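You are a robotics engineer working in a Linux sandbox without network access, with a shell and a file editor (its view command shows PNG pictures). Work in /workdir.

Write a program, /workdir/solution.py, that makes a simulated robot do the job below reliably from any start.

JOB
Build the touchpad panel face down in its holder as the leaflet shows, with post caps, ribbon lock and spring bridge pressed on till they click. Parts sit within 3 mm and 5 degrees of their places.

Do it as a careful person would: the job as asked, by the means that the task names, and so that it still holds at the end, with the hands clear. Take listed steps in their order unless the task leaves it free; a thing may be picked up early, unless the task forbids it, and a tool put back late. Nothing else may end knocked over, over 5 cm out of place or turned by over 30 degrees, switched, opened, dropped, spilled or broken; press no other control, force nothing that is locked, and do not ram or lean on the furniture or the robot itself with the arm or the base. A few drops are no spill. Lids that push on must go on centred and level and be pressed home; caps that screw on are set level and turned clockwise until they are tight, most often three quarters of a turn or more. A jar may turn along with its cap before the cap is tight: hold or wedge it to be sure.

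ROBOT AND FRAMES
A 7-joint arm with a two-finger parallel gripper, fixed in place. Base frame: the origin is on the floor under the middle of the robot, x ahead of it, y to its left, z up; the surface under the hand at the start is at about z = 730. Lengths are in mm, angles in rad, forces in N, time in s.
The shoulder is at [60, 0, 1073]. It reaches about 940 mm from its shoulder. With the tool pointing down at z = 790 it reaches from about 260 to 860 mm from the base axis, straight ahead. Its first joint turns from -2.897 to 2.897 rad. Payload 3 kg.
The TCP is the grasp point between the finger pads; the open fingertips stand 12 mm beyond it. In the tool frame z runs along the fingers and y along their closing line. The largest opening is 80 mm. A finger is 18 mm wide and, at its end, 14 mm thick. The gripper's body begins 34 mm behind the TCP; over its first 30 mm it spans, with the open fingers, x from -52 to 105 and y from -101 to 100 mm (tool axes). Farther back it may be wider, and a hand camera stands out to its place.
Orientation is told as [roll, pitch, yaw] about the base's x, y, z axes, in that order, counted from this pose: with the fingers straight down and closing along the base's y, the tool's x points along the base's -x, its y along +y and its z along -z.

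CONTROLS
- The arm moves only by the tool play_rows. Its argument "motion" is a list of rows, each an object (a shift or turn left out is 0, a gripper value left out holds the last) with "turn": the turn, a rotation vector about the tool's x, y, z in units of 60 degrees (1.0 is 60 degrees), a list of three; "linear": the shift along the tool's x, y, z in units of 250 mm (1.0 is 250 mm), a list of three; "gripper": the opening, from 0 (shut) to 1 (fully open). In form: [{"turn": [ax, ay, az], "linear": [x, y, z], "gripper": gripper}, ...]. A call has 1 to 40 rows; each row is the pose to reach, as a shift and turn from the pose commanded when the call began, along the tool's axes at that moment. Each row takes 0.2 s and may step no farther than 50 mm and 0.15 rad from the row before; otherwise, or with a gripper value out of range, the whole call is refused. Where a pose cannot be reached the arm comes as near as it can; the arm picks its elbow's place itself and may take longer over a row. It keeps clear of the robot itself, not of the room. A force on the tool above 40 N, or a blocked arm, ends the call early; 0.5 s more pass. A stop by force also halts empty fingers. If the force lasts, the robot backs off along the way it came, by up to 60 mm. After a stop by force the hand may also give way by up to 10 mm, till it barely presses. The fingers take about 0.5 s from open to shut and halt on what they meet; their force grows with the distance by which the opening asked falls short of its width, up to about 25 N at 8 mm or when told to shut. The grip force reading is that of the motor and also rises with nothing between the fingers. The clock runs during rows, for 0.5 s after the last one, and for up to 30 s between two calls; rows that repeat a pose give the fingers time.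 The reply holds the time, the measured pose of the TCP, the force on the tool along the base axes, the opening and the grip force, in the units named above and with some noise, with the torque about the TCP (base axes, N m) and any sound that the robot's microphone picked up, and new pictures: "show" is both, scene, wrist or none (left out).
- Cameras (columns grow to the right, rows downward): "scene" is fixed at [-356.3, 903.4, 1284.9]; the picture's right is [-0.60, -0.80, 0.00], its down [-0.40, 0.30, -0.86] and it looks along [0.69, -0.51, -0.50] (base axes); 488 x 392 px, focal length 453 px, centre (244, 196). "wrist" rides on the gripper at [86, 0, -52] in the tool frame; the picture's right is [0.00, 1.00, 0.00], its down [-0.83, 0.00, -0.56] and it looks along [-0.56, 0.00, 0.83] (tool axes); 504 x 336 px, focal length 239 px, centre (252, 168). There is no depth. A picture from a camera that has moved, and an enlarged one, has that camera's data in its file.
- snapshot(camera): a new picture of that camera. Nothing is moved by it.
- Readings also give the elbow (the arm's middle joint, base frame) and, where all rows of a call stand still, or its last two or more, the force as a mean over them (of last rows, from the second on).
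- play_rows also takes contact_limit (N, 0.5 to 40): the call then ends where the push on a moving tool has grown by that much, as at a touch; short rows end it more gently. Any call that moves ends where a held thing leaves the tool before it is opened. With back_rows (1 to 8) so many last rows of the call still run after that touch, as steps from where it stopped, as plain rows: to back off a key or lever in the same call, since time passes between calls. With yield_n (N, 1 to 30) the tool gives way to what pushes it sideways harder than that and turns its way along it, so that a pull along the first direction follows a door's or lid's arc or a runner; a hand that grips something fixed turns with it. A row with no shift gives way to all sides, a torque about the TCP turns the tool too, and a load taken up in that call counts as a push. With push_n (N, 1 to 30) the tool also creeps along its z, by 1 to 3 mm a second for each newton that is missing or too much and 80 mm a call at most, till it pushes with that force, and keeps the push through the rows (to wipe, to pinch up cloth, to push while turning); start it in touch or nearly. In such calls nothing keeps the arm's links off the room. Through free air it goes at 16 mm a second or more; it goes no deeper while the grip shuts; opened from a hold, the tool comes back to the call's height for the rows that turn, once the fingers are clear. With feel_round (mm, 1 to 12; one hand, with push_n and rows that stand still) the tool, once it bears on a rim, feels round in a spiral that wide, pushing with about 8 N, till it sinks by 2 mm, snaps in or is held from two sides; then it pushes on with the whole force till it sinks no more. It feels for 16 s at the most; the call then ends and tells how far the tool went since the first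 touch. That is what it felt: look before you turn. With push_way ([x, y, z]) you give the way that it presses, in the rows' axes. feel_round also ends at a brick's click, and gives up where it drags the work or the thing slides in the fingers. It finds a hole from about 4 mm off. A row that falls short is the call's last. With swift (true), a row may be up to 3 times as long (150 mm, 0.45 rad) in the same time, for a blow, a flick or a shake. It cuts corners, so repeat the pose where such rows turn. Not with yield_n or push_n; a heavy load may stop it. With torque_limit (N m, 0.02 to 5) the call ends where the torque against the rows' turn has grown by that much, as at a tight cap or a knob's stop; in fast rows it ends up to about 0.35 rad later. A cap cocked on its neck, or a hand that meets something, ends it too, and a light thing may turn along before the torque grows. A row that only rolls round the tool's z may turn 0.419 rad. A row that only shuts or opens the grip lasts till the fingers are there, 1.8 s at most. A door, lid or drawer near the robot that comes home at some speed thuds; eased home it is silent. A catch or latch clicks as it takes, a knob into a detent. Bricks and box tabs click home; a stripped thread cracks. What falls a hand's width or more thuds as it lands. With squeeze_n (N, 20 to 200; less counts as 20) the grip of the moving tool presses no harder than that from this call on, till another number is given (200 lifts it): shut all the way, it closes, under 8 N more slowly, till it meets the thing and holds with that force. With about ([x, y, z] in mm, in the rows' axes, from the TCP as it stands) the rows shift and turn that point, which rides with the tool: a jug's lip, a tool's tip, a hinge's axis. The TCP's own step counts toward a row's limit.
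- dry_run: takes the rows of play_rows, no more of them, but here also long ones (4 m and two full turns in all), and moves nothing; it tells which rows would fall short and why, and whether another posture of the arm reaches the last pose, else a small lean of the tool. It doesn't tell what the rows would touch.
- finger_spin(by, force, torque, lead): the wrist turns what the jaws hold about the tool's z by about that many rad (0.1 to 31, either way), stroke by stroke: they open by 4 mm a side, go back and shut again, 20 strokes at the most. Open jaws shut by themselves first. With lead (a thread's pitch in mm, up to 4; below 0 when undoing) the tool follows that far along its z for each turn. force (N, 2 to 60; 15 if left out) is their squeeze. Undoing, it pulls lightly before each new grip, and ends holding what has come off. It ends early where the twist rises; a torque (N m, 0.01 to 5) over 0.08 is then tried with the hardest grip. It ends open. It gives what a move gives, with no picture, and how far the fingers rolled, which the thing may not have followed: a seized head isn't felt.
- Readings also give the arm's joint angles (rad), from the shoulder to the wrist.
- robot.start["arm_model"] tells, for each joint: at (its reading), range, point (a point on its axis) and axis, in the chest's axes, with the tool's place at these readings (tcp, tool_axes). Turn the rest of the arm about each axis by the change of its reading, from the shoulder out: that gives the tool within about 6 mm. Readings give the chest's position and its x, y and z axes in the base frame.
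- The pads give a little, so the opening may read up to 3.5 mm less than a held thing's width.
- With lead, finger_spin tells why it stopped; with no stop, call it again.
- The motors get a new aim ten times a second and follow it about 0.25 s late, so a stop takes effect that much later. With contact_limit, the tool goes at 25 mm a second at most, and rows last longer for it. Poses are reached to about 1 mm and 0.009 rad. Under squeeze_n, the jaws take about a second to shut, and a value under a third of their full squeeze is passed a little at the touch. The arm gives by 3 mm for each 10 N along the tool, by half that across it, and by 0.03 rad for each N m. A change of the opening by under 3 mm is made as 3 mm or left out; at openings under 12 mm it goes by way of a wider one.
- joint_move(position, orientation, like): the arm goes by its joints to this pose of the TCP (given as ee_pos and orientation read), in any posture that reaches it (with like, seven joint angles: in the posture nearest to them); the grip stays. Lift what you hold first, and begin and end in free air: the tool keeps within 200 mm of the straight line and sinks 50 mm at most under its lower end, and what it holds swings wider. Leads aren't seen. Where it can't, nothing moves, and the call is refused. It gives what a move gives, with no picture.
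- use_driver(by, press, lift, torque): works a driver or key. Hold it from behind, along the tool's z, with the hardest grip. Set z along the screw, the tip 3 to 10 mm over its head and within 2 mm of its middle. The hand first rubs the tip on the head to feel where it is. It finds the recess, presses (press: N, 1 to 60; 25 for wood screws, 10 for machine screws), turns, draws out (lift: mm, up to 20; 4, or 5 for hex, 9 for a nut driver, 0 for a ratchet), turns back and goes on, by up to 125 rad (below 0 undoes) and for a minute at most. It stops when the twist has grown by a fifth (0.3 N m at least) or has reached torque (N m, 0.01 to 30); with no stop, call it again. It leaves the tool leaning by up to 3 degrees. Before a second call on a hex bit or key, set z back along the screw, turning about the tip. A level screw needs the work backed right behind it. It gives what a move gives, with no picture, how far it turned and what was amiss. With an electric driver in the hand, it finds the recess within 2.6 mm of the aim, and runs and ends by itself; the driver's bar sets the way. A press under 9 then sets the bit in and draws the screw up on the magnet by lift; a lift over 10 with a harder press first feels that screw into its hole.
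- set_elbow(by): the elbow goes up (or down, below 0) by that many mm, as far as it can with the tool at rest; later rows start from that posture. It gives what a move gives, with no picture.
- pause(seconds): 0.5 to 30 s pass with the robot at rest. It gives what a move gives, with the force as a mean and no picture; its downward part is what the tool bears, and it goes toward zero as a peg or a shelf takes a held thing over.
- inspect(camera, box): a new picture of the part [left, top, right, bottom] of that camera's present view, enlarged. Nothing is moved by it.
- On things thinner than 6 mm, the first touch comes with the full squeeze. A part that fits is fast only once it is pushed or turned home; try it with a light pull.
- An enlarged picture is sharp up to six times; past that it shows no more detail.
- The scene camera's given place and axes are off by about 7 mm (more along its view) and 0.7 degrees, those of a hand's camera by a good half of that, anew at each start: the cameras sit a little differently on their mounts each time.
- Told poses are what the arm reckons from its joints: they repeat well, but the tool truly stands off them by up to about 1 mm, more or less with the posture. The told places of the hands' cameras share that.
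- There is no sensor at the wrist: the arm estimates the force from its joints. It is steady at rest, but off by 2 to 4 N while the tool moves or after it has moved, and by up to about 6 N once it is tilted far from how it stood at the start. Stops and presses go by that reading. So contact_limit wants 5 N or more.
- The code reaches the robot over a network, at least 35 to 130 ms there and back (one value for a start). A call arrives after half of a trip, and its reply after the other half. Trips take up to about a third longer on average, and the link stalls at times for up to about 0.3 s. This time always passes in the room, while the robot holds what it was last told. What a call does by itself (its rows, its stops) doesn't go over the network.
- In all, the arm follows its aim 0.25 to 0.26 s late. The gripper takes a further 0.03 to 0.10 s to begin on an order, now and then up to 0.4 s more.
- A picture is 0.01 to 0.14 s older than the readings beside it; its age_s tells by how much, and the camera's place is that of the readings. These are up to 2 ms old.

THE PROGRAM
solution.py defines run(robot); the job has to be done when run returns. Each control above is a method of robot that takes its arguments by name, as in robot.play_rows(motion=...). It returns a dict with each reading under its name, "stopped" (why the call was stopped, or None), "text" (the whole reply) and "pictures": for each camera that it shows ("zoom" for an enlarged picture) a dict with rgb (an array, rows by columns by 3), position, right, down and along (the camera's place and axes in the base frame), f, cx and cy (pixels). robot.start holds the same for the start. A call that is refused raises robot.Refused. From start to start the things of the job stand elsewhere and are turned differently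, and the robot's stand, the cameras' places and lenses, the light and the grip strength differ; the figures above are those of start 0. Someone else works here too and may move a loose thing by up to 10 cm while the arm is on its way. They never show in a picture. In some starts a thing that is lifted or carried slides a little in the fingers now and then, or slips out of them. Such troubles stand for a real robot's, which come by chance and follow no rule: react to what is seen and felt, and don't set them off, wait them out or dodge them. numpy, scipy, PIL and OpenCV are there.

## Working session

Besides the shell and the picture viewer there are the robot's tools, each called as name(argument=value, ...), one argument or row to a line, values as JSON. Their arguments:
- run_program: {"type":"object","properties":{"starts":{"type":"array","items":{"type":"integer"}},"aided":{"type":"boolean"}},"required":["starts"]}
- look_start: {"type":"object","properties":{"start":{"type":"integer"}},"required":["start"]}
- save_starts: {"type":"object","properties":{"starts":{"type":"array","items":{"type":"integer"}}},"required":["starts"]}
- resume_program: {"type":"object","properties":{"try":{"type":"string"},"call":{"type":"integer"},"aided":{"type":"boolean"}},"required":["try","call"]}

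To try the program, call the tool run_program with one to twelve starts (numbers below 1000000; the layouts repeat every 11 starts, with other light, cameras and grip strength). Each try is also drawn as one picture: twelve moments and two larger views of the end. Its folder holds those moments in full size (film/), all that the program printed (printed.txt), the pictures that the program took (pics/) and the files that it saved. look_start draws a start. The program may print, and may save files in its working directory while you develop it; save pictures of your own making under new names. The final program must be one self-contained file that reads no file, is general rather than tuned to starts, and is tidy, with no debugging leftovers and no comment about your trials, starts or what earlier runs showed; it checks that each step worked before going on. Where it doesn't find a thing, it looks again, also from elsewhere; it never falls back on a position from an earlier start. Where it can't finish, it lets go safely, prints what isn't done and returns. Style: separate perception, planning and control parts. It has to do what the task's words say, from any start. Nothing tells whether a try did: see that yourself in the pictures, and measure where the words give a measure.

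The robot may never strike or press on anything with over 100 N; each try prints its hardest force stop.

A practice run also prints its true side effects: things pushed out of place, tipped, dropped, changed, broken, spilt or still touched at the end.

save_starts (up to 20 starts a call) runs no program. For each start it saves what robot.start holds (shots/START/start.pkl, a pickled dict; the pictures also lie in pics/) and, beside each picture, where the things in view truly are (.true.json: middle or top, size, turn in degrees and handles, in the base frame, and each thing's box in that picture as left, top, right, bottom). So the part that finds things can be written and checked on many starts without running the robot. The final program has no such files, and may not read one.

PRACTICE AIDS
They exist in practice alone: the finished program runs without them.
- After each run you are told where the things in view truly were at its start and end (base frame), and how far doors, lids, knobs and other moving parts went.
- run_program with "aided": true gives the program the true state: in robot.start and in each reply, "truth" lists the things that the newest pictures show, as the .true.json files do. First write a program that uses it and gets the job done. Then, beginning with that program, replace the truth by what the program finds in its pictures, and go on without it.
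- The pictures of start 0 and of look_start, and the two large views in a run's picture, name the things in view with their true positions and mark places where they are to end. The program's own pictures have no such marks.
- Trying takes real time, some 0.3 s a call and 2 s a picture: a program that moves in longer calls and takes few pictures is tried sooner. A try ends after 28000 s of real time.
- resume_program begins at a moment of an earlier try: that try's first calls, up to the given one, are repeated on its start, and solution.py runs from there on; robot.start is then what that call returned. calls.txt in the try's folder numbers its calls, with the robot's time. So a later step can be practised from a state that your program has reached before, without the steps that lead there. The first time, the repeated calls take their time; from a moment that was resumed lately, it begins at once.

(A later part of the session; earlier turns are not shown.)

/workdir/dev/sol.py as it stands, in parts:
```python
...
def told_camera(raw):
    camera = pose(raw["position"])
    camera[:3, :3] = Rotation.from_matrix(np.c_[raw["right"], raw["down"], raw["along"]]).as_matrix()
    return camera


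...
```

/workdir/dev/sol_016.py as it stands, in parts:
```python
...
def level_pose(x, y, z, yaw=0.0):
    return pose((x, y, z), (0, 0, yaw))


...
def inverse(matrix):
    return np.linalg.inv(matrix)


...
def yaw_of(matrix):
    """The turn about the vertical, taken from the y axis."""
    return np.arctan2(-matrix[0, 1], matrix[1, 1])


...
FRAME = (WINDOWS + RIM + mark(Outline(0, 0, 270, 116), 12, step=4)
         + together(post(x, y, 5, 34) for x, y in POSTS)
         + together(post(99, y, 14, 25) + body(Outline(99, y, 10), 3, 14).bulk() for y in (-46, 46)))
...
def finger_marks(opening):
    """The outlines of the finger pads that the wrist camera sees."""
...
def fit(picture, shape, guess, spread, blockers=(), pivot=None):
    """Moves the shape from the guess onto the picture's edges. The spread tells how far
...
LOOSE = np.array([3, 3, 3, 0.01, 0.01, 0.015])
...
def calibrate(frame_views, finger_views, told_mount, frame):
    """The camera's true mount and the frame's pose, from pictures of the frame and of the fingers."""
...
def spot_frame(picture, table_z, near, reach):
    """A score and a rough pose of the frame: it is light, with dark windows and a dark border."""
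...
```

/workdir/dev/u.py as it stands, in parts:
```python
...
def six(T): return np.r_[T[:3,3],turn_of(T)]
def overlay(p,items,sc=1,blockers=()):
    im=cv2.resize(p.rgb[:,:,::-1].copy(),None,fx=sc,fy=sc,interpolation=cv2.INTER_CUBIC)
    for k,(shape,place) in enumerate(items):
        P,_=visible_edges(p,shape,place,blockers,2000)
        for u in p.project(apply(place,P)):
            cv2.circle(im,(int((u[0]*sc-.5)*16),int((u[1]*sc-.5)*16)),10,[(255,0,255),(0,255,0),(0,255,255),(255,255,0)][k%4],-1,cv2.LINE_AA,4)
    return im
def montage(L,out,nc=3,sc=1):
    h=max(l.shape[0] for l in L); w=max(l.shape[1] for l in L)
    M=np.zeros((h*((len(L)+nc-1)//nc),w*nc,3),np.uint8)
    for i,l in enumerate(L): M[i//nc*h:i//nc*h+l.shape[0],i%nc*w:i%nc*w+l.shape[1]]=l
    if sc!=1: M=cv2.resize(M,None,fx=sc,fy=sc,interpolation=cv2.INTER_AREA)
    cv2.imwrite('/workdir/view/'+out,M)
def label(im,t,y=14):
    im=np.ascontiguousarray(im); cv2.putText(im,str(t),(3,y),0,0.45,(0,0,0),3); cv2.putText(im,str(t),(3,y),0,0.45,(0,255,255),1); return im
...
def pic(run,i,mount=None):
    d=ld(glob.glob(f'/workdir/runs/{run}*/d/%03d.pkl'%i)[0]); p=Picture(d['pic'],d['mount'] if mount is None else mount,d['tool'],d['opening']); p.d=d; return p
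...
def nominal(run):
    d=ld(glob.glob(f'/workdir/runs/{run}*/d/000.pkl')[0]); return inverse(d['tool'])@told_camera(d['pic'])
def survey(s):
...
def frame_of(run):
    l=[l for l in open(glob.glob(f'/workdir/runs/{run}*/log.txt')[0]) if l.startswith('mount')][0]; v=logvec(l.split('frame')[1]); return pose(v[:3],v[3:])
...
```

```bash
cd /workdir && sed -n 238,352p runs/018_start49/log.txt | cut -c1-230
```

```text
STEP post cap (49, 43, 27.6) 350.0
fetch post cap  [184. -94.   0.]
swing 352.7 None 
  pic 58 post cap table
again post cap 16 [((0.7), (0.84), ([0.91, 0.91, 0.97, 1.  , 1.  , 4.36]))]
examined post cap [-0.6 -0.4 0.0|0.000 0.000 -0.000] True T(-1.1 -0.2 -0.3 yaw 0 tilt 0)
take 358.6 [-0.4 -0.4 -0.4|0.000 0.000 -0.006] 12.7 36.2 stopped in row 1: the force on the tool passed its limit at 72 N (the readings are from after the stop); the commanded pose is now the measured one
  pic 59 post cap gripped
held [-0.8 -0.0 0.8|0.000 -0.001 -0.000] 0.83 52 T(-0.7 0.7 0.8 yaw 0 tilt 0)
swing 363.1 None 
  pic 60 post cap hand
held [-0.3 -0.3 -2.6|0.002 -0.002 -0.000] 0.35 71 T(86.6 -1.6 13.1 yaw 0 tilt 0)
local frame [0.5 0.5 0.0|-0.000 0.000 -0.000] 0.89 38
hover 367.0 [0.3 0.0 9.4|-0.001 0.002 -0.000] F [0.0, 1.5, -0.4] 14.9  stops so far: 1, the hardest at 72 N
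lower 368.9 [0.4 0.2 -2.8|0.000 0.000 -0.000] F [-0.5, 0.6, 1.8] 14.9  stops so far: 1, the hardest at 72 N
push 371.1 [0.4 0.2 -3.3|0.002 0.001 -0.000] F [-9.6, -8.7, 26.8] 14.9  stops so far: 1, the hardest at 72 N
swing 377.7 None 
pressed -4.682180812666047 False
  pic 61 post cap placed
placed [-0.0 0.0 0.0|0.000 0.000 -0.000] 0.2 89 T(-61.1 -61.1 0.1 yaw 0 tilt 0)
swing 388.1 None 
  pic 62 close
swing 391.6 None 
  pic 63 close
placed [-0.0 0.0 0.0|0.000 0.000 -0.000] 0.18 179 T(-61.1 -61.1 0.1 yaw 0 tilt 0)
FAIL the post cap does not sit in its place
  pic 64 post cap placed
placed [0.0 0.0 3.2|0.000 0.000 -0.000] 0.28 74 T(-60.4 -61.1 0.1 yaw 0 tilt 0)
swing 396.7 None 
  pic 65 close
swing 400.2 None 
  pic 66 close
placed [0.0 0.0 3.2|0.000 0.000 -0.000] 0.18 144 T(-60.4 -61.1 0.1 yaw 0 tilt 0)
swing 404.0 None 
  pic 67 comb
  pic 68 comb
  pic 69 comb
  pic 70 comb
  pic 71 comb
  pic 72 comb
  pic 73 comb
  pic 74 comb
  pic 75 comb
combed []
swing 410.1 None 
  pic 76 comb
  pic 77 comb
  pic 78 comb
  pic 79 comb
combed [([182.0, -94.0, -0.0], 0.0, 0.68)]
swing 416.5 None 
  pic 80 close
swing 420.0 None 
  pic 81 close
identified [184. -94.  -0.] 0.0 0.75 (0.89, 178, 0.91, 1.0) T(-0.9 0.1 -0.2 yaw 0 tilt 0)
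fetch post cap  [184. -94.   0.]
swing 428.1 None 
  pic 82 post cap table
again post cap 16 [((0.0), (0.84), ([0.91, 0.9 , 0.97, 1.  , 1.  , 4.35]))]
examined post cap [0.0 -0.1 0.0|0.000 0.000 0.000] True T(-0.9 0.2 -0.3 yaw 0 tilt 0)
take 433.5 [-0.0 -0.6 -0.1|0.000 0.004 -0.003] 12.7 35.8 None
  pic 83 post cap gripped
held [-0.7 -0.1 0.3|0.001 -0.006 0.000] 0.81 52 T(-0.2 0.7 -0.7 yaw 0 tilt 0)
swing 437.1 None 
  pic 84 post cap hand
held [0.1 -0.0 -0.3|0.001 0.006 0.000] 0.71 52 T(-0.1 0.7 -0.1 yaw 0 tilt 0)
local frame [0.7 0.6 0.0|-0.000 0.000 0.000] 0.87 38
hover 441.3 [0.1 0.2 9.3|-0.004 0.001 0.001] F [0.5, -0.2, -0.2] 12.7  stops so far: 1, the hardest at 72 N
lower 442.7 [-0.5 -0.3 5.1|-0.004 0.001 0.001] F [0.0, 0.7, 0.5] 12.7 stopped in row 4: the force on the tool changed by as much as was asked; the commanded pose now lies on the row's line, as far along as the tool got stops so fa
feel 449.5 [-0.5 -2.7 1.2|0.012 -0.002 0.003] F [0.8, 1.5, 0.1] 12.7 stopped in row 4: it sank and bears again, or is held from two sides; the commanded pose is now the measured one the tool went since the first touch: [-0.9, -2.4
push 452.4 [0.2 -0.7 -1.6|0.020 -0.006 0.003] F [-5.4, -3.9, 27.5] 12.7  heard: snap stops so far: 1, the hardest at 72 N
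  pic 85 post cap placed
placed [0.0 -0.6 -0.7|-0.001 -0.000 0.000] 0.77 74 T(-1.3 -1.0 0.1 yaw 0 tilt 0)
STEP ribbon lock (26, 0, 27) 458.1
fetch ribbon lock ([1.57, 0.0, 0.0, 0.0, 0.0, 0.0], 2.0) [ 55. 107.   0.]
swing 463.8 None 
  pic 86 ribbon lock table
again ribbon lock 16 [((1.2), (0.86), ([0.9 , 0.98, 0.96, 1.  , 1.  , 4.32]))]
examined ribbon lock [1.1 0.4 0.0|0.000 0.000 0.009] True T(-0.1 0.0 -0.1 yaw 0 tilt 0)
take 470.2 [-0.6 -0.5 0.8|0.000 0.003 -0.001] 36.9 36.3 None
DROPPED ribbon lock stopped in row 5: the held thing left the tool; the commanded pose is now the measured one [ 54.9   106.219  58.73 ]
FAIL the ribbon lock slipped out of the fingers
swing 477.4 None 
  pic 87 comb
combed [([55.0, 107.0, 1.0], 0.0, 0.87)]
swing 485.8 None 
  pic 88 close
swing 489.3 None 
  pic 89 close
identified [ 55. 106.   1.] 0.0 0.85 (0.94, 264, 0.96, 1.0) T(-0.8 -0.3 0.0 yaw 0 tilt 0)
fetch ribbon lock ([4.71, 0.0, 0.0, 0.0, 0.0, 0.0], 2.0) [ 55. 106.   0.]
swing 503.3 None 
  pic 90 ribbon lock table
again ribbon lock 16 [((0.3), (0.88), ([0.92, 0.98, 0.96, 1.  , 1.  , 4.31]))]
examined ribbon lock [-0.2 0.2 0.0|0.000 0.000 -0.004] True T(-0.5 -0.4 -0.1 yaw 0 tilt 0)
take 509.6 [0.0 0.3 -0.1|-0.002 0.003 -0.001] 36.9 36.1 None
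swing 513.2 None 
set down [0.1 0.3 0.2|0.002 0.002 -0.002] [200.  60.  -6.] 0.0
fetch ribbon lock  [200.  60.   0.]
swing 522.2 None 
  pic 91 ribbon lock table
again ribbon lock 16 [((0.5), (0.82), ([0.87, 0.94, 0.97, 1.  , 1.  , 4.3 ]))]
examined ribbon lock [0.5 -0.0 0.0|0.000 0.000 0.005] True T(-1.4 -0.1 -0.1 yaw 0 tilt 0)
take 527.8 [-0.0 -0.2 -0.1|0.000 0.000 0.006] 19.2 35.8 None
  pic 92 ribbon lock gripped
held [0.8 -0.1 -0.6|0.003 0.019 -0.001] 1.0 69 T(0.0 0.6 0.1 yaw -0 tilt 0)
swing 532.2 None 
  pic 93 ribbon lock hand
held [-0.0 0.1 0.3|0.003 -0.006 -0.002] 0.86 69 T(1.2 0.4 -0.2 yaw -0 tilt 0)
local frame [1.2 0.1 0.1|0.000 -0.000 -0.001] 0.81 27
hover 536.4 [-0.2 0.3 6.5|0.003 0.005 0.001] F [0.0, 0.5, 1.2] 19.2  stops so far: 1, the hardest at 72 N
lower 538.0 [-0.7 0.7 0.0|0.003 0.005 0.001] F [-0.3, 0.8, -0.1] 19.2 stopped in row 5: the force on the tool changed by as much as was asked; the commanded pose now lies on the row's line, as far along as the tool got stops so fa
push 540.2 [-0.6 2.1 -1.6|0.011 0.004 0.001] F [-6.0, -6.2, 26.7] 19.2  heard: snap stops so far: 1, the hardest at 72 N
  pic 94 ribbon lock placed
placed [-0.3 0.4 0.6|0.003 0.000 0.002] 0.98 107 T(-0.7 0.7 -0.1 yaw 0 tilt 0)
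```

```bash
cd /workdir/dev && cat > n1.py <<'E'
from u import *
# usage: n1.py run i j k ... -> montage of raw pics
r=sys.argv[1]; L=[label(pic(r,int(i)).rgb[:,:,::-1],f'{i} '+pic(r,int(i)).d['tag']) for i in sys.argv[2:]]
L=[cv2.resize(l,(504,336)) for l in L]
montage(L,'a.png',3 if len(L)!=4 else 2)
E
python3 n1.py 018_start47 21 22 23 34 35 31
```

```text
(no output)
```

View /workdir/view/a.png

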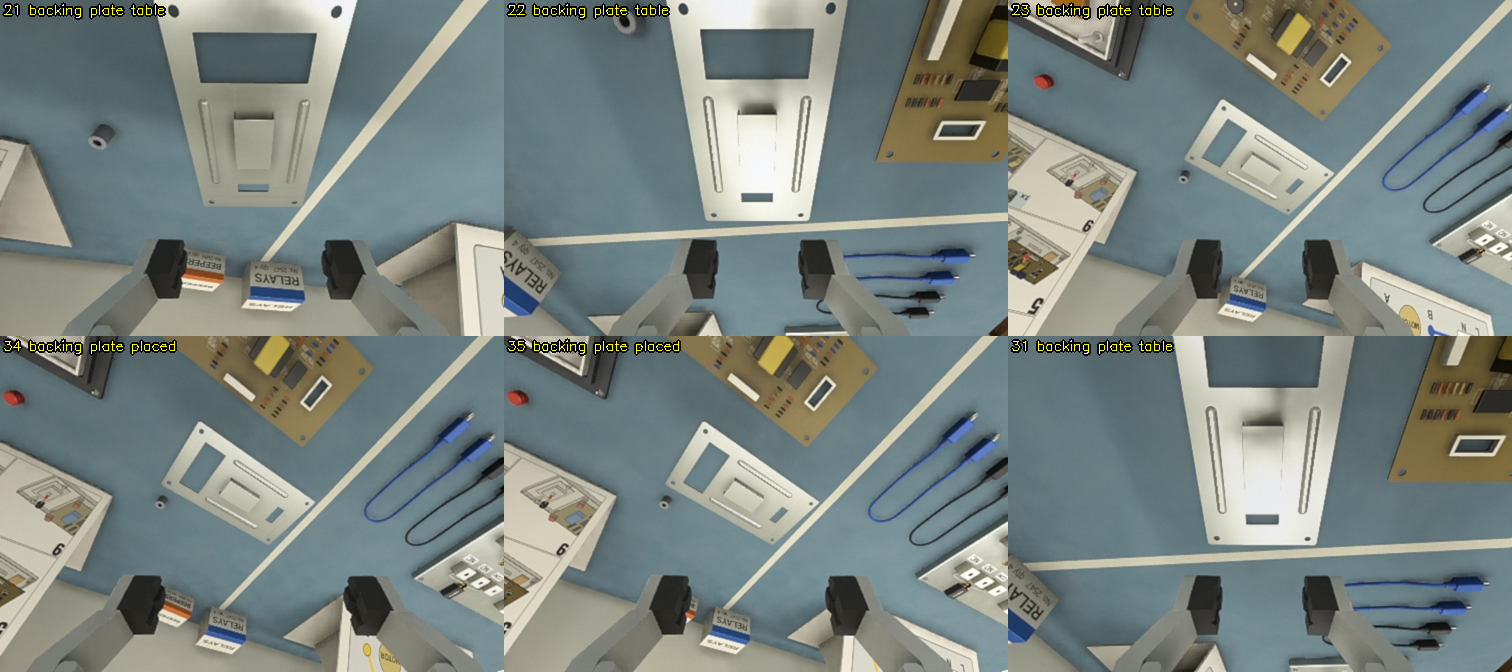

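```bash
cd /workdir && head -5 runs/018_start49/calls.txt | cut -c1-300; awk '$0 ~ / 35[0-9]\.[0-9]/' runs/018_start49/calls.txt | cut -c1-300; grep -h "passed its limit" runs/01[5-8]*/log.txt | cut -c1-250; ls runs/018_start49
```

```text
1 0.0 s snapshot
2 4.5 s joint_move
3 5.3 s play_rows
4 5.3 s snapshot
5 9.3 s joint_move
262 350.0 s play_rows
263 350.1 s inspect
264 352.7 s joint_move
265 354.2 s play_rows
266 354.3 s inspect
267 355.6 s play_rows
268 357.8 s play_rows
269 358.6 s play_rows
270 358.7 s inspect
feel 547.4 [-3.4 1.6 -0.2|0.002 0.003 -0.000] F [-1.0, 0.9, -1.7] 12.6 stopped in row 4: the force on the tool passed its limit at 40 N (the readings are from after the stop); the commanded pose is now the measured one the tool went since the first t
take 358.6 [-0.4 -0.4 -0.4|0.000 0.000 -0.006] 12.7 36.2 stopped in row 1: the force on the tool passed its limit at 72 N (the readings are from after the stop); the commanded pose is now the measured one
take 482.9 [0.1 0.1 -0.1|-0.002 0.000 -0.001] 34.8 25.7 stopped in row 1: the force on the tool passed its limit at 42 N (the readings are from after the stop); the commanded pose is now the measured one
take 428.9 [0.5 0.1 0.2|0.002 0.001 -0.004] 34.6 40.4 stopped in row 2: the force on the tool passed its limit at 40 N (the readings are from after the stop); the commanded pose is now the measured one
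calls.txt
d
film
film.png
log.txt
pics
printed.txt
solution.py
```

```bash
cd /workdir && f(){ grep -v -E "^swing|^  pic" | sed -E 's/; the commanded pose[^.]*got//; s/stopped in row [0-9]+: the force on the tool changed by as much as was asked/TOUCH/; s/; the commanded pose is now the measured one//' | cut -c1-210; }; awk '/STEP touchpad/,/STEP display/' runs/018_start56/log.txt | f; awk '/STEP grey/,/STEP circ/' runs/018_start56/log.txt | f | grep -v -E "^again|^coil|^fetch"
```

```text
STEP touchpad (-20, 0, 0.7) 46.1
fetch touchpad  [218.  92.   0.]
again touchpad 130 [((3.9), (0.9), ([1.  , 0.84, 0.99, 1.  , 1.  , 1.46]))]
examined touchpad [-3.9 0.4 0.0|0.000 0.000 -0.004] True T(-1.7 3.7 -4.8 yaw 1 tilt 0)
take 62.7 [-0.2 0.2 -0.5|0.002 0.002 0.003] 6.2 31.3 None
held [0.2 -0.4 -1.4|0.007 0.026 0.005] 0.59 177 T(-2.7 0.3 4.5 yaw 0 tilt 1)
held [-0.2 -0.2 -0.0|-0.003 0.001 0.003] 0.59 176 T(-3.0 0.6 6.5 yaw 0 tilt 1)
local frame [0.7 0.0 0.1|-0.000 -0.000 0.000] 0.22 267
hover 72.1 [0.1 0.4 6.4|0.002 -0.002 0.001] F [-0.9, -1.6, 0.5] 6.2  
lower 73.4 [-0.3 0.8 3.5|0.002 -0.002 0.001] F [-1.4, -0.5, 2.0] 6.2 TOUCH
feel 90.4 [-2.1 -2.0 2.0|0.004 0.002 0.001] F [0.8, 1.6, 7.1] 6.2  the tool went since the first touch: [-4.0, -1.0, -1.4]
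held [-0.1 -1.3 -0.5|-0.001 -0.041 -0.001] 0.8 179 T(-2.9 0.3 5.1 yaw 0 tilt 4)
local frame [0.9 -0.7 0.1|0.000 -0.000 0.000] 0.31 263
hover 96.0 [-0.2 -0.8 5.4|-0.002 0.004 0.004] F [-0.2, -0.6, -0.5] 6.2  
lower 97.4 [0.1 0.4 4.3|-0.002 0.004 0.003] F [-0.7, -0.1, 2.4] 6.2 TOUCH
feel 107.6 [-0.4 2.5 3.1|0.005 0.016 0.009] F [-1.3, 1.5, -0.1] 6.2 stopped in row 4: it sank and bears again, or is held from two sides the tool went since the first touch: [1.5, 2.0, -1.8] stopped in row 4: i
held [0.1 -0.4 -0.6|0.012 -0.034 0.004] 0.84 182 T(-3.3 1.8 4.3 yaw 0 tilt 3)
local frame [-1.0 -0.4 -0.0|-0.000 -0.000 0.001] 0.31 275
hover 112.3 [-0.4 -0.1 5.7|-0.003 0.001 -0.003] F [-0.1, -0.8, -0.6] 6.2  
lower 113.7 [0.1 1.3 4.1|0.004 -0.001 -0.003] F [-0.3, 0.5, 0.6] 6.2 TOUCH
feel 130.9 [-4.1 -3.6 3.1|-0.017 0.011 0.009] F [-1.3, -2.4, 10.7] 6.2  the tool went since the first touch: [-4.3, -0.2, -1.3]
FAIL the touchpad does not go into its place
set down [-0.2 1.0 -1.5|0.001 0.004 -0.002] [-200.   60.   -6.] 0.0
combed [([-193.0, 63.0, 9.0], 0.0, 0.85)]
identified [-193.   62.    9.] 0.0 0.83 (0.98, 415, 0.81, 1.0) T(-0.6 3.3 -4.2 yaw 0 tilt 0)
fetch touchpad  [-193.   62.    0.]
again touchpad 130 [((2.8), (0.86), ([0.99, 0.86, 0.97, 1.  , 0.96, 1.46]))]
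examined touchpad [2.8 -0.1 0.0|0.000 0.000 0.004] True T(-2.8 1.6 -4.8 yaw -0 tilt 0)
take 181.7 [-0.4 -1.0 -0.1|0.006 -0.002 -0.002] 6.2 31.0 None
held [-0.6 -0.1 -0.5|-0.014 0.002 0.011] 0.64 167 T(-3.1 0.8 3.8 yaw -0 tilt 1)
held [-0.0 -0.0 1.2|-0.005 -0.007 0.000] 0.64 169 T(-2.2 -0.1 5.1 yaw 1 tilt 1)
local frame [1.1 -1.3 0.1|0.001 0.000 -0.000] 0.77 271
hover 189.5 [-0.1 -0.1 5.3|-0.003 0.001 0.003] F [-0.6, -0.2, -1.9] 6.2  
lower 190.9 [-0.1 0.7 2.5|0.004 0.001 0.003] F [-0.1, 0.3, -1.0] 6.2 TOUCH
feel 200.1 [-0.3 1.8 -0.6|0.004 0.011 -0.002] F [-0.4, 0.5, -2.0] 6.2 stopped in row 4: it sank and bears again, or is held from two sides the tool went since the first touch: [0.5, 0.3, -3.6] stopped in row 4:
placed [1.4 1.0 -0.1|-0.009 0.008 0.007] 0.85 217 T(2.3 2.6 -4.7 yaw 0 tilt 0)
STEP display lens (-96, 0, 0) 205.1
STEP grey spacer (-121, -43, 9) 303.6
examined grey spacer [2.6 1.6 0.0|0.000 0.000 -0.000] True T(1.5 3.7 -4.8 yaw 0 tilt 0)
take 312.2 [0.1 -0.4 -0.4|-0.000 0.002 0.000] 11.2 30.7 None
held [-1.9 0.0 -4.8|-0.002 0.041 -0.000] 0.58 57 T(-4.3 -0.1 4.3 yaw 0 tilt 4)
held [0.3 -0.2 4.3|-0.001 -0.001 0.000] 0.4 63 T(-2.7 -1.1 8.2 yaw 0 tilt 5)
local frame [1.1 -1.3 -0.1|-0.000 -0.000 0.001] 0.53 43
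hover 320.9 [0.4 0.2 29.2|-0.001 -0.001 0.000] F [-0.1, 0.5, 3.5] 11.2  
lower 322.0 [0.4 0.1 28.8|-0.001 -0.001 0.000] F [0.6, 0.6, -0.3] 11.0 TOUCH
feel 327.2 [-3.1 0.3 3.1|-0.002 -0.003 0.004] F [-1.0, 1.0, 0.2] 10.8 stopped in row 4: it sank and bears again, or is held from two sides the tool went since the first touch: [3.3, -1.4, -25.6] stopped in row 
placed [-2.5 -1.8 -1.1|0.002 -0.003 0.000] 0.46 97 T(1.7 1.3 -4.8 yaw 0 tilt 0)
placed [0.7 2.2 -0.8|-0.004 -0.000 0.000] 0.47 209 T(1.7 1.3 -4.8 yaw 0 tilt 0)
FAIL the grey spacer does not sit in its place
placed [1.0 -2.3 -0.8|0.003 -0.000 -0.000] 0.75 97 T(1.7 1.3 -4.8 yaw 0 tilt 0)
placed [0.5 -2.4 -0.5|0.001 0.003 -0.000] 0.56 224 T(1.7 1.3 -4.8 yaw 0 tilt 0)
placed [0.9 -2.3 -0.7|0.002 -0.000 -0.000] 0.73 112 T(1.7 1.3 -4.8 yaw 0 tilt 0)
STEP grey spacer (-121, 43, 9) 349.1
examined grey spacer [-0.2 0.2 0.0|0.000 0.000 -0.000] True T(-0.2 4.2 -4.8 yaw 0 tilt 0)
take 356.3 [-0.3 0.9 -0.2|-0.007 -0.004 -0.007] 10.6 31.0 None
held [0.0 -0.2 0.8|-0.001 0.001 -0.000] 0.48 64 T(-4.0 0.4 4.9 yaw 0 tilt 0)
held [0.2 -0.3 0.8|0.002 -0.007 -0.000] 0.47 64 T(-3.3 0.1 4.2 yaw 0 tilt 0)
local frame [-1.1 -0.1 0.1|-0.000 0.000 -0.000] 0.61 38
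hover 364.0 [-0.1 0.4 28.0|0.002 0.002 0.000] F [0.6, 0.4, 1.8] 10.6  
lower 365.4 [-0.3 0.0 24.8|0.002 0.002 0.000] F [0.7, 0.6, 1.7] 10.6 TOUCH
feel 371.0 [-3.6 -1.1 -0.9|-0.006 -0.009 0.002] F [-1.4, 1.3, 1.4] 10.6 stopped in row 4: it sank and bears again, or is held from two sides the tool went since the first touch: [3.3, -1.8, -25.6] stopped in ro
placed [0.0 -0.0 0.0|0.000 0.000 -0.000] 0.29 97 T(1.4 1.1 -4.9 yaw 0 tilt 0)
placed [-0.5 2.5 -0.6|0.001 0.001 0.000] 0.47 224 T(1.4 1.1 -4.9 yaw 0 tilt 0)
FAIL the grey spacer does not sit in its place
placed [-0.2 -2.5 -0.8|-0.000 0.002 -0.000] 0.72 112 T(0.6 1.8 -4.8 yaw 0 tilt 0)
placed [-0.2 -2.5 -0.8|-0.001 0.001 -0.000] 0.73 112 T(0.6 1.8 -4.8 yaw 0 tilt 0)
STEP grey spacer (49, -43, 9) 385.4
examined grey spacer [0.2 -1.5 0.0|0.000 0.000 0.000] True T(2.8 4.2 -4.8 yaw 0 tilt 0)
take 393.6 [0.4 0.6 -0.1|-0.002 0.004 -0.003] 10.6 31.4 None
held [-0.2 -0.3 1.1|0.001 -0.010 0.000] 0.48 63 T(-4.4 -0.6 4.3 yaw 0 tilt 2)
held [-0.0 -0.3 0.9|0.002 -0.008 0.000] 0.46 63 T(-3.5 0.2 4.7 yaw 0 tilt 2)
local frame [1.5 0.1 0.1|0.000 -0.000 0.000] 0.41 92
hover 401.7 [0.2 0.6 27.5|-0.004 0.001 0.000] F [-0.6, 0.1, 0.2] 10.6  
lower 405.1 [0.3 -0.1 0.1|-0.004 0.001 0.000] F [-2.1, -0.6, 5.8] 10.6 TOUCH
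placed [0.7 -2.1 0.3|0.004 0.002 -0.000] 0.79 112 T(3.1 3.1 -4.8 yaw 0 tilt 0)
STEP grey spacer (49, 43, 9) 409.2
examined grey spacer [0.1 1.5 0.0|0.000 0.000 0.000] True T(3.3 3.1 -4.8 yaw 0 tilt 0)
take 416.5 [0.2 0.1 -0.4|-0.000 0.005 0.001] 10.6 31.0 None
held [0.0 -0.3 0.4|0.000 0.007 0.000] 0.44 62 T(-3.5 0.1 4.3 yaw 0 tilt 3)
held [-0.2 -0.2 -0.7|0.000 -0.013 0.000] 0.48 61 T(-3.8 0.9 4.0 yaw 0 tilt 3)
local frame [-0.2 -0.3 0.0|0.000 -0.000 0.001] 0.68 63
hover 422.5 [0.1 0.0 28.3|0.003 -0.001 0.002] F [-0.2, -0.6, 1.5] 10.6  
lower 425.9 [0.7 -0.3 -0.3|0.002 -0.004 0.002] F [-1.1, -1.1, 5.9] 10.6  
placed [-0.5 -1.5 0.2|0.005 -0.001 0.000] 0.79 112 T(2.4 3.7 -4.9 yaw 0 tilt 0)
STEP circuit board (-36, 0, 25) 430.4
```

```bash
cd /workdir && grep -h ^mount runs/018_start*/log.txt runs/016_start*/log.txt | cut -c1-200; for s in 48 50 53 54 55 56 57; do echo == $s; grep -B4 -A8 "could not be gripped" runs/018_start$s/log.txt | grep -E "^(take|examined|again)" | cut -c1-170; done
```

```text
mount [88.1 -1.0 -53.3|-0.468 -0.475 1.515] frame [419.7 434.1 735.7|0.000 0.000 -0.781] [(0.85), (0.72), (0.82), (0.73)]
mount [89.2 -0.8 -51.2|-0.473 -0.467 1.523] frame [525.1 469.8 735.7|0.000 0.000 -0.790] [(0.86), (0.71), (0.86), (0.73)]
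mount [91.3 -0.9 -57.5|-0.462 -0.464 1.519] frame [491.4 505.5 736.3|0.000 0.000 -0.788] [(0.88), (0.77), (0.84), (0.75)]
mount [93.0 -0.1 -54.2|-0.467 -0.478 1.515] frame [419.8 363.4 735.6|0.000 0.000 -0.784] [(0.85), (0.73), (0.84), (0.76)]
mount [86.0 -4.2 -48.4|-0.460 -0.465 1.530] frame [490.8 504.8 735.8|0.000 0.000 -0.787] [(0.87), (0.72), (0.82), (0.74)]
mount [88.4 -0.9 -43.7|-0.474 -0.463 1.523] frame [653.4 110.7 735.3|0.000 0.000 -1.567] [(0.84), (0.71), (0.83), (0.75)]
mount [81.0 1.5 -48.5|-0.461 -0.467 1.529] frame [420.2 433.8 735.2|0.000 0.000 -0.785] [(0.83), (0.73), (0.85), (0.8)]
mount [86.6 1.3 -52.3|-0.461 -0.464 1.521] frame [455.0 399.0 735.6|0.000 0.000 -0.785] [(0.88), (0.73), (0.82), (0.71)]
mount [85.9 -2.7 -56.4|-0.468 -0.464 1.513] frame [421.1 433.3 734.7|0.000 0.000 -0.786] [(0.87), (0.74), (0.86), (0.72)]
mount [80.5 -3.2 -50.1|-0.473 -0.473 1.526] frame [488.9 360.9 740.8|0.000 0.000 -0.790] [(0.85), (0.74), (0.85), (0.52)]
mount [83.2 0.2 -49.9|-0.476 -0.475 1.517] frame [604.1 160.0 735.7|0.000 0.000 -1.569] [(0.87), (0.72), (0.84), (0.7)]
mount [81.5 1.2 -46.5|-0.473 -0.459 1.513] frame [490.5 364.0 736.5|0.000 0.000 -0.787] [(0.84), (0.69), (0.83), (0.69)]
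mount [88.7 -0.1 -56.8|-0.478 -0.468 1.518] frame [603.3 159.4 735.5|-0.000 -0.000 -1.571] [(0.88), (0.74), (0.84), (0.79)]
mount [84.3 -0.8 -50.0|-0.471 -0.456 1.523] frame [420.5 434.8 737.0|0.000 0.000 -0.784] [(0.85), (0.71), (0.84), (0.71)]
mount [93.2 -0.7 -51.4|-0.458 -0.463 1.523] frame [526.3 470.3 737.0|0.000 0.000 -0.785] [(0.82), (0.72), (0.8), (0.79)]
mount [90.3 -4.1 -49.7|-0.473 -0.472 1.519] frame [490.5 505.0 736.7|0.000 0.000 -0.784] [(0.84), (0.74), (0.83), (0.74)]
mount [87.4 -4.9 -50.1|-0.471 -0.470 1.524] frame [419.7 362.5 736.0|0.000 0.000 -0.784] [(0.82), (0.71), (0.81), (0.71)]
mount [83.3 -0.6 -48.0|-0.474 -0.467 1.522] frame [490.5 504.8 736.8|0.000 0.000 -0.786] [(0.82), (0.68), (0.83), (0.67)]
mount [88.3 1.2 -53.5|-0.470 -0.464 1.521] frame [653.8 109.9 736.4|-0.000 -0.000 -1.573] [(0.88), (0.74), (0.84), (0.72)]
mount [89.2 -1.5 -51.7|-0.469 -0.461 1.519] frame [420.4 433.5 737.3|0.000 0.000 -0.786] [(0.84), (0.71), (0.81), (0.72)]
mount [84.2 0.4 -52.2|-0.470 -0.479 1.516] frame [456.1 398.6 737.0|0.000 0.000 -0.786] [(0.84), (0.71), (0.8), (0.71)]
mount [85.0 1.4 -50.0|-0.471 -0.464 1.519] frame [420.3 433.9 736.3|0.000 0.000 -0.785] [(0.83), (0.79), (0.88), (0.8)]
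== 48
again display lens 130 [((2.4), (0.83), ([1.  , 0.93, 0.86, 1.  , 1.  , 1.49])), ((85.0), (0.09), ([0.23, 0.95, 0.4 , 1.  , 1.  , 1.83])), ((82.5), (0.08), ([0.27, 0.96, 
examined display lens [2.2 1.1 0.0|0.000 0.000 -0.021] True T(0.8 0.6 0.5 yaw 0 tilt 0)
take 153.5 [-0.1 0.3 -0.2|0.003 -0.002 0.002] 0.0 30.5 None
again display lens 16 []
again display lens 130 [((71.3), (0.82), ([0.91, 0.85, 0.97, 1.  , 1.  , 1.19])), ((124.2), (0.12), ([0.34, 1.  , 0.42, 0.67, 1.  , 1.1 ])), ((82.1), (0.09), ([0.24, 0.96
examined display lens [23.7 -66.8 0.0|0.000 0.000 0.017] False T(-0.1 0.6 0.5 yaw 0 tilt 0)
== 50
again display lens 130 [((0.8), (0.83), ([0.94, 0.88, 0.94, 1.  , 1.  , 1.44]))]
examined display lens [-0.7 -0.4 0.0|0.000 0.000 0.004] True T(0.2 0.5 0.5 yaw 0 tilt 0)
take 86.8 [0.1 0.0 0.4|0.000 0.005 -0.005] 0.0 25.0 None
again display lens 16 []
again display lens 130 [((82.2), (0.79), ([1.  , 0.83, 0.87, 1.  , 1.  , 1.76]))]
examined display lens [63.1 52.6 0.0|0.000 0.000 -0.085] False T(-0.3 0.4 0.5 yaw -0 tilt 0)
== 53
again grey spacer 16 [((0.2), (0.81), ([0.87, 0.87, 1.  , 1.  , 1.  , 4.63]))]
examined grey spacer [0.2 0.2 0.0|0.000 0.000 -0.000] True T(-0.1 0.9 0.8 yaw 0 tilt 0)
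take 157.2 [-0.7 -0.3 -0.0|-0.003 0.000 -0.005] 0.0 22.1 None
again grey spacer 16 []
again grey spacer 130 [((63.2), (0.6), ([0.67, 0.83, 0.98, 1.  , 1.  , 1.68])), ((124.3), (0.03), ([0.29, 0.7 , 0.13, 1.  , 1.  , 1.51])), ((76.5), (0.01), ([0.26, 0.83, 
examined grey spacer [-34.0 -53.3 0.0|0.000 0.000 0.000] False T(0.2 0.8 0.8 yaw 0 tilt 0)
== 54
again door button 130 [((0.7), (0.92), ([0.94, 0.97, 1.  , 1.  , 1.  , 1.49]))]
examined door button [-0.7 -0.1 0.0|0.000 0.000 -0.001] True T(0.6 0.3 0.6 yaw 0 tilt 0)
take 393.3 [0.5 0.4 0.0|-0.002 -0.004 -0.002] 34.3 42.8 None
again door button 16 []
again door button 130 [((3.0), (0.91), ([0.92, 0.97, 1.  , 1.  , 1.  , 1.48]))]
examined door button [-2.9 -0.6 0.0|0.000 0.000 -0.003] True T(-0.0 -0.1 0.6 yaw -1 tilt 0)
take 404.8 [0.1 0.1 -0.1|0.000 0.000 0.006] 27.0 42.7 None
== 55
again door button 130 [((1.0), (0.81), ([0.89, 0.83, 1.  , 1.  , 1.  , 1.45]))]
examined door button [0.9 -0.3 0.0|0.000 0.000 0.000] True T(-0.8 1.3 1.6 yaw 0 tilt 0)
take 482.9 [0.1 0.1 -0.1|-0.002 0.000 -0.001] 34.8 25.7 stopped in row 1: the force on the tool passed its limit at 42 N (the readings are from after the stop); the comma
again door button 16 []
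again door button 130 [((2.1), (0.83), ([0.9 , 0.84, 1.  , 1.  , 1.  , 1.45]))]
examined door button [-1.8 -1.1 0.0|0.000 0.000 -0.001] True T(-0.9 0.7 1.6 yaw -1 tilt 0)
take 494.7 [-0.4 0.1 -0.5|0.000 -0.001 0.001] 27.4 27.2 None
== 56
again post cap 16 [((1.4), (0.63), ([0.89, 0.68, 0.92, 0.88, 1.  , 4.53]))]
examined post cap [1.3 -0.5 0.0|0.000 0.000 -0.000] True T(-0.1 4.7 -4.8 yaw 0 tilt 0)
take 574.4 [0.1 -0.4 -0.7|0.006 -0.001 -0.007] 0.0 24.4 None
again post cap 16 [((1.1), (0.72), ([0.82, 0.9 , 0.96, 0.94, 1.  , 4.72]))]
examined post cap [0.1 1.1 0.0|0.000 0.000 -0.000] True T(0.5 3.8 -4.8 yaw 0 tilt 0)
take 616.3 [0.5 0.2 0.7|-0.004 0.001 0.000] 13.0 31.2 None
== 57
again door button 130 [((1.1), (0.81), ([0.89, 0.84, 0.99, 1.  , 1.  , 1.52]))]
examined door button [-0.7 -0.8 0.0|0.000 0.000 0.001] True T(-1.0 0.1 0.5 yaw -0 tilt 0)
take 428.9 [0.5 0.1 0.2|0.002 0.001 -0.004] 34.6 40.4 stopped in row 2: the force on the tool passed its limit at 40 N (the readings are from after the stop); the command
again door button 16 []
again door button 130 [((2.0), (0.83), ([0.91, 0.84, 0.99, 1.  , 1.  , 1.53]))]
examined door button [2.0 0.3 0.0|0.000 0.000 -0.002] True T(-1.0 0.3 0.5 yaw -0 tilt 0)
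take 441.2 [0.1 -0.0 -0.3|-0.000 -0.004 -0.000] 26.9 40.9 None
```

```bash
cd /workdir/dev && grep -n "Grip(" sol_016.py | cut -c1-150; cat > n2.py <<'E'
from u import *
def inputs(r):
    m=nominal(r); P=[]
    for i in range(14):
        p=pic(r,i,m)
        if p.d['tag']=='cal': P.append(p)
        elif not P: o=p
    fr=spot_frame(o,730,frame_of(r)[:2,3],200); fr=fit(o,FRAME,fr,(4,4,.5,.002,.002,.04),[o.hand]).pose
    return P,m,level_pose(*fr[:3,3],yaw_of(fr))
if __name__=='__main__':
    r='018_start56'; P,m,fr=inputs(r); print(six(m),six(fr))
    for p in P[:4]:
        s=fit(p,FRAME,fr,LOOSE,[p.hand]); print(six(inverse(fr)@s.pose),round(s.support,2),s.count)
    for p in P[3:]:
        s=fit(p,finger_marks(p.opening),p.tool,.7*LOOSE); print('f',six(inverse(p.tool)@s.pose),round(s.support,2),s.count)
    mm,F=calibrate(P[:4],P[3:],m,fr); print(six(mm),six(F))
    for p in P[:4]:
        s=fit(p,FRAME,F,LOOSE,[p.hand]); print(six(inverse(F)@s.pose),round(s.support,2),s.count)
    for p in P[3:]:
        s=fit(p,finger_marks(p.opening),p.tool,.7*LOOSE); print('f',six(inverse(p.tool)@s.pose),round(s.support,2),s.count)
    montage([overlay(p,[(FRAME,F),(finger_marks(p.opening),p.tool)],1.5) for p in P[:4]],'a.png',2)
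E
python3 n2.py
```

```text
316:    WHITE, turns=1, grip=Grip(7, 26, 16, x=46), entry=3, tell=(Outline(46, 0, 4, 20), 25, GREEN))
320:    AMBER, turns=2, grip=Grip(26, 66, 6.5), entry=3)
325:    METAL, turns=1, grip=Grip(27, 47, 4, turn=np.pi / 2), entry=27, tell=(Outline(-60, 0, 22, 56), 1, BARE))
329:    GREY, turns=0, grip=Grip(12, 12, 7), entry=25)
335:    OCHRE, turns=1, grip=Grip(32, 31, 10), entry=9, tell=(Outline(62, 0, 12, 29), 5.5, WHITE))
339:    RED, turns=0, grip=Grip(14, 14, 2.5), entry=6.4, clicks=True)
343:    BLUE, turns=2, grip=Grip(20, 38, 5), entry=4, clicks=True)
348:    WHITE, turns=2, grip=Grip(28, 42, 6.5), entry=3)
352:    GREY, turns=0, grip=Grip(13, 13, 4), entry=10)
357:    BLACK, turns=2, grip=Grip(22, 104, 13), entry=9, clicks=True)Traceback (most recent call last):
    m, n = a.shape[-2:]
    ^^^^
ValueError: not enough values to unpack (expected 2, got 0)

During handling of the above exception, another exception occurred:

Traceback (most recent call last):
  File "/workdir/dev/n2.py", line 11, in <module>
    r='018_start56'; P,m,fr=inputs(r); print(six(m),six(fr))
                            ~~~~~~^^^
  File "/workdir/dev/n2.py", line 8, in inputs
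    fr=spot_frame(o,730,frame_of(r)[:2,3],200); fr=fit(o,FRAME,fr,(4,4,.5,.002,.002,.04),[o.hand]).pose
                                                   ~~~^^^^^^^^^^^^^^^^^^^^^^^^^^^^^^^^^^^^^^^^^^^^
  File "/workdir/dev/sol.py", line 644, in fit
    held = inverse(pivot) @ guess
           ~~~~~~~^^^^^^^
  File "/workdir/dev/sol.py", line 48, in inverse
    return np.linalg.inv(matrix)
           ~~~~~~~~~~~~~^^^^^^^^
numpy.linalg.LinAlgError: 0-dimensional array given. Array must be at least two-dimensional
```

View /workdir/view/a.png

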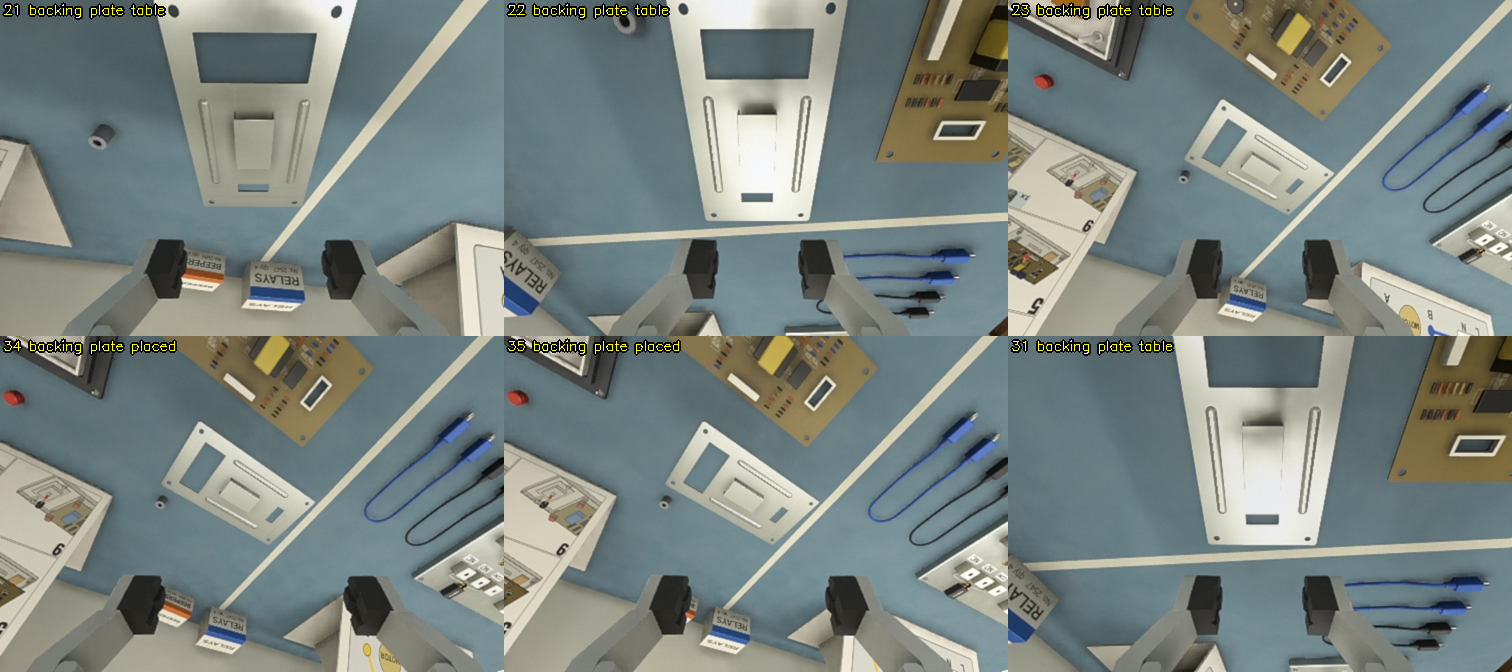

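```bash
cd /workdir/dev && python3 - <<'E'
s=open('u.py').read()
s=s.replace("return inverse(d['tool'])@told_camera(d['pic'])","return d['mount']")
open('u.py','w').write(s)
E
python3 n2.py
```

```text
[ 89.899  -0.48  -50.3    -0.468  -0.469   1.52 ] [483.342 356.355 736.261   0.      0.     -0.784]
[-0.245  6.026 -3.296 -0.009  0.005 -0.002] 0.45 268
[-0.137 -3.872  4.633 -0.003 -0.002  0.001] 0.72 270
[-0.983  7.101 -4.389  0.001 -0.     0.001] 0.48 274
[ 1.123 -2.804  4.891 -0.002  0.001 -0.001] 0.31 275
f [ 1.652  3.333  4.712 -0.002  0.    -0.005] 0.61 56
f [ 3.951  4.397  2.951  0.001  0.    -0.002] 0.53 60
[ 80.426  -3.21  -50.237  -0.472  -0.473   1.526] [488.919 360.925 740.983   0.      0.     -0.79 ]
[ 2.842  4.918  0.203 -0.002  0.003  0.001] 0.82 253
[ 2.024 -0.911  0.273  0.001 -0.     0.001] 0.72 270
[-3.542  0.023  0.276 -0.    -0.003  0.001] 0.84 240
[-2.457  6.054  1.483 -0.002  0.007 -0.002] 0.71 232
f [ 3.991 -2.12  -5.041 -0.001 -0.     0.011] 0.95 56
f [ 3.05  -2.785 -4.593 -0.    -0.001  0.007] 0.73 60
```

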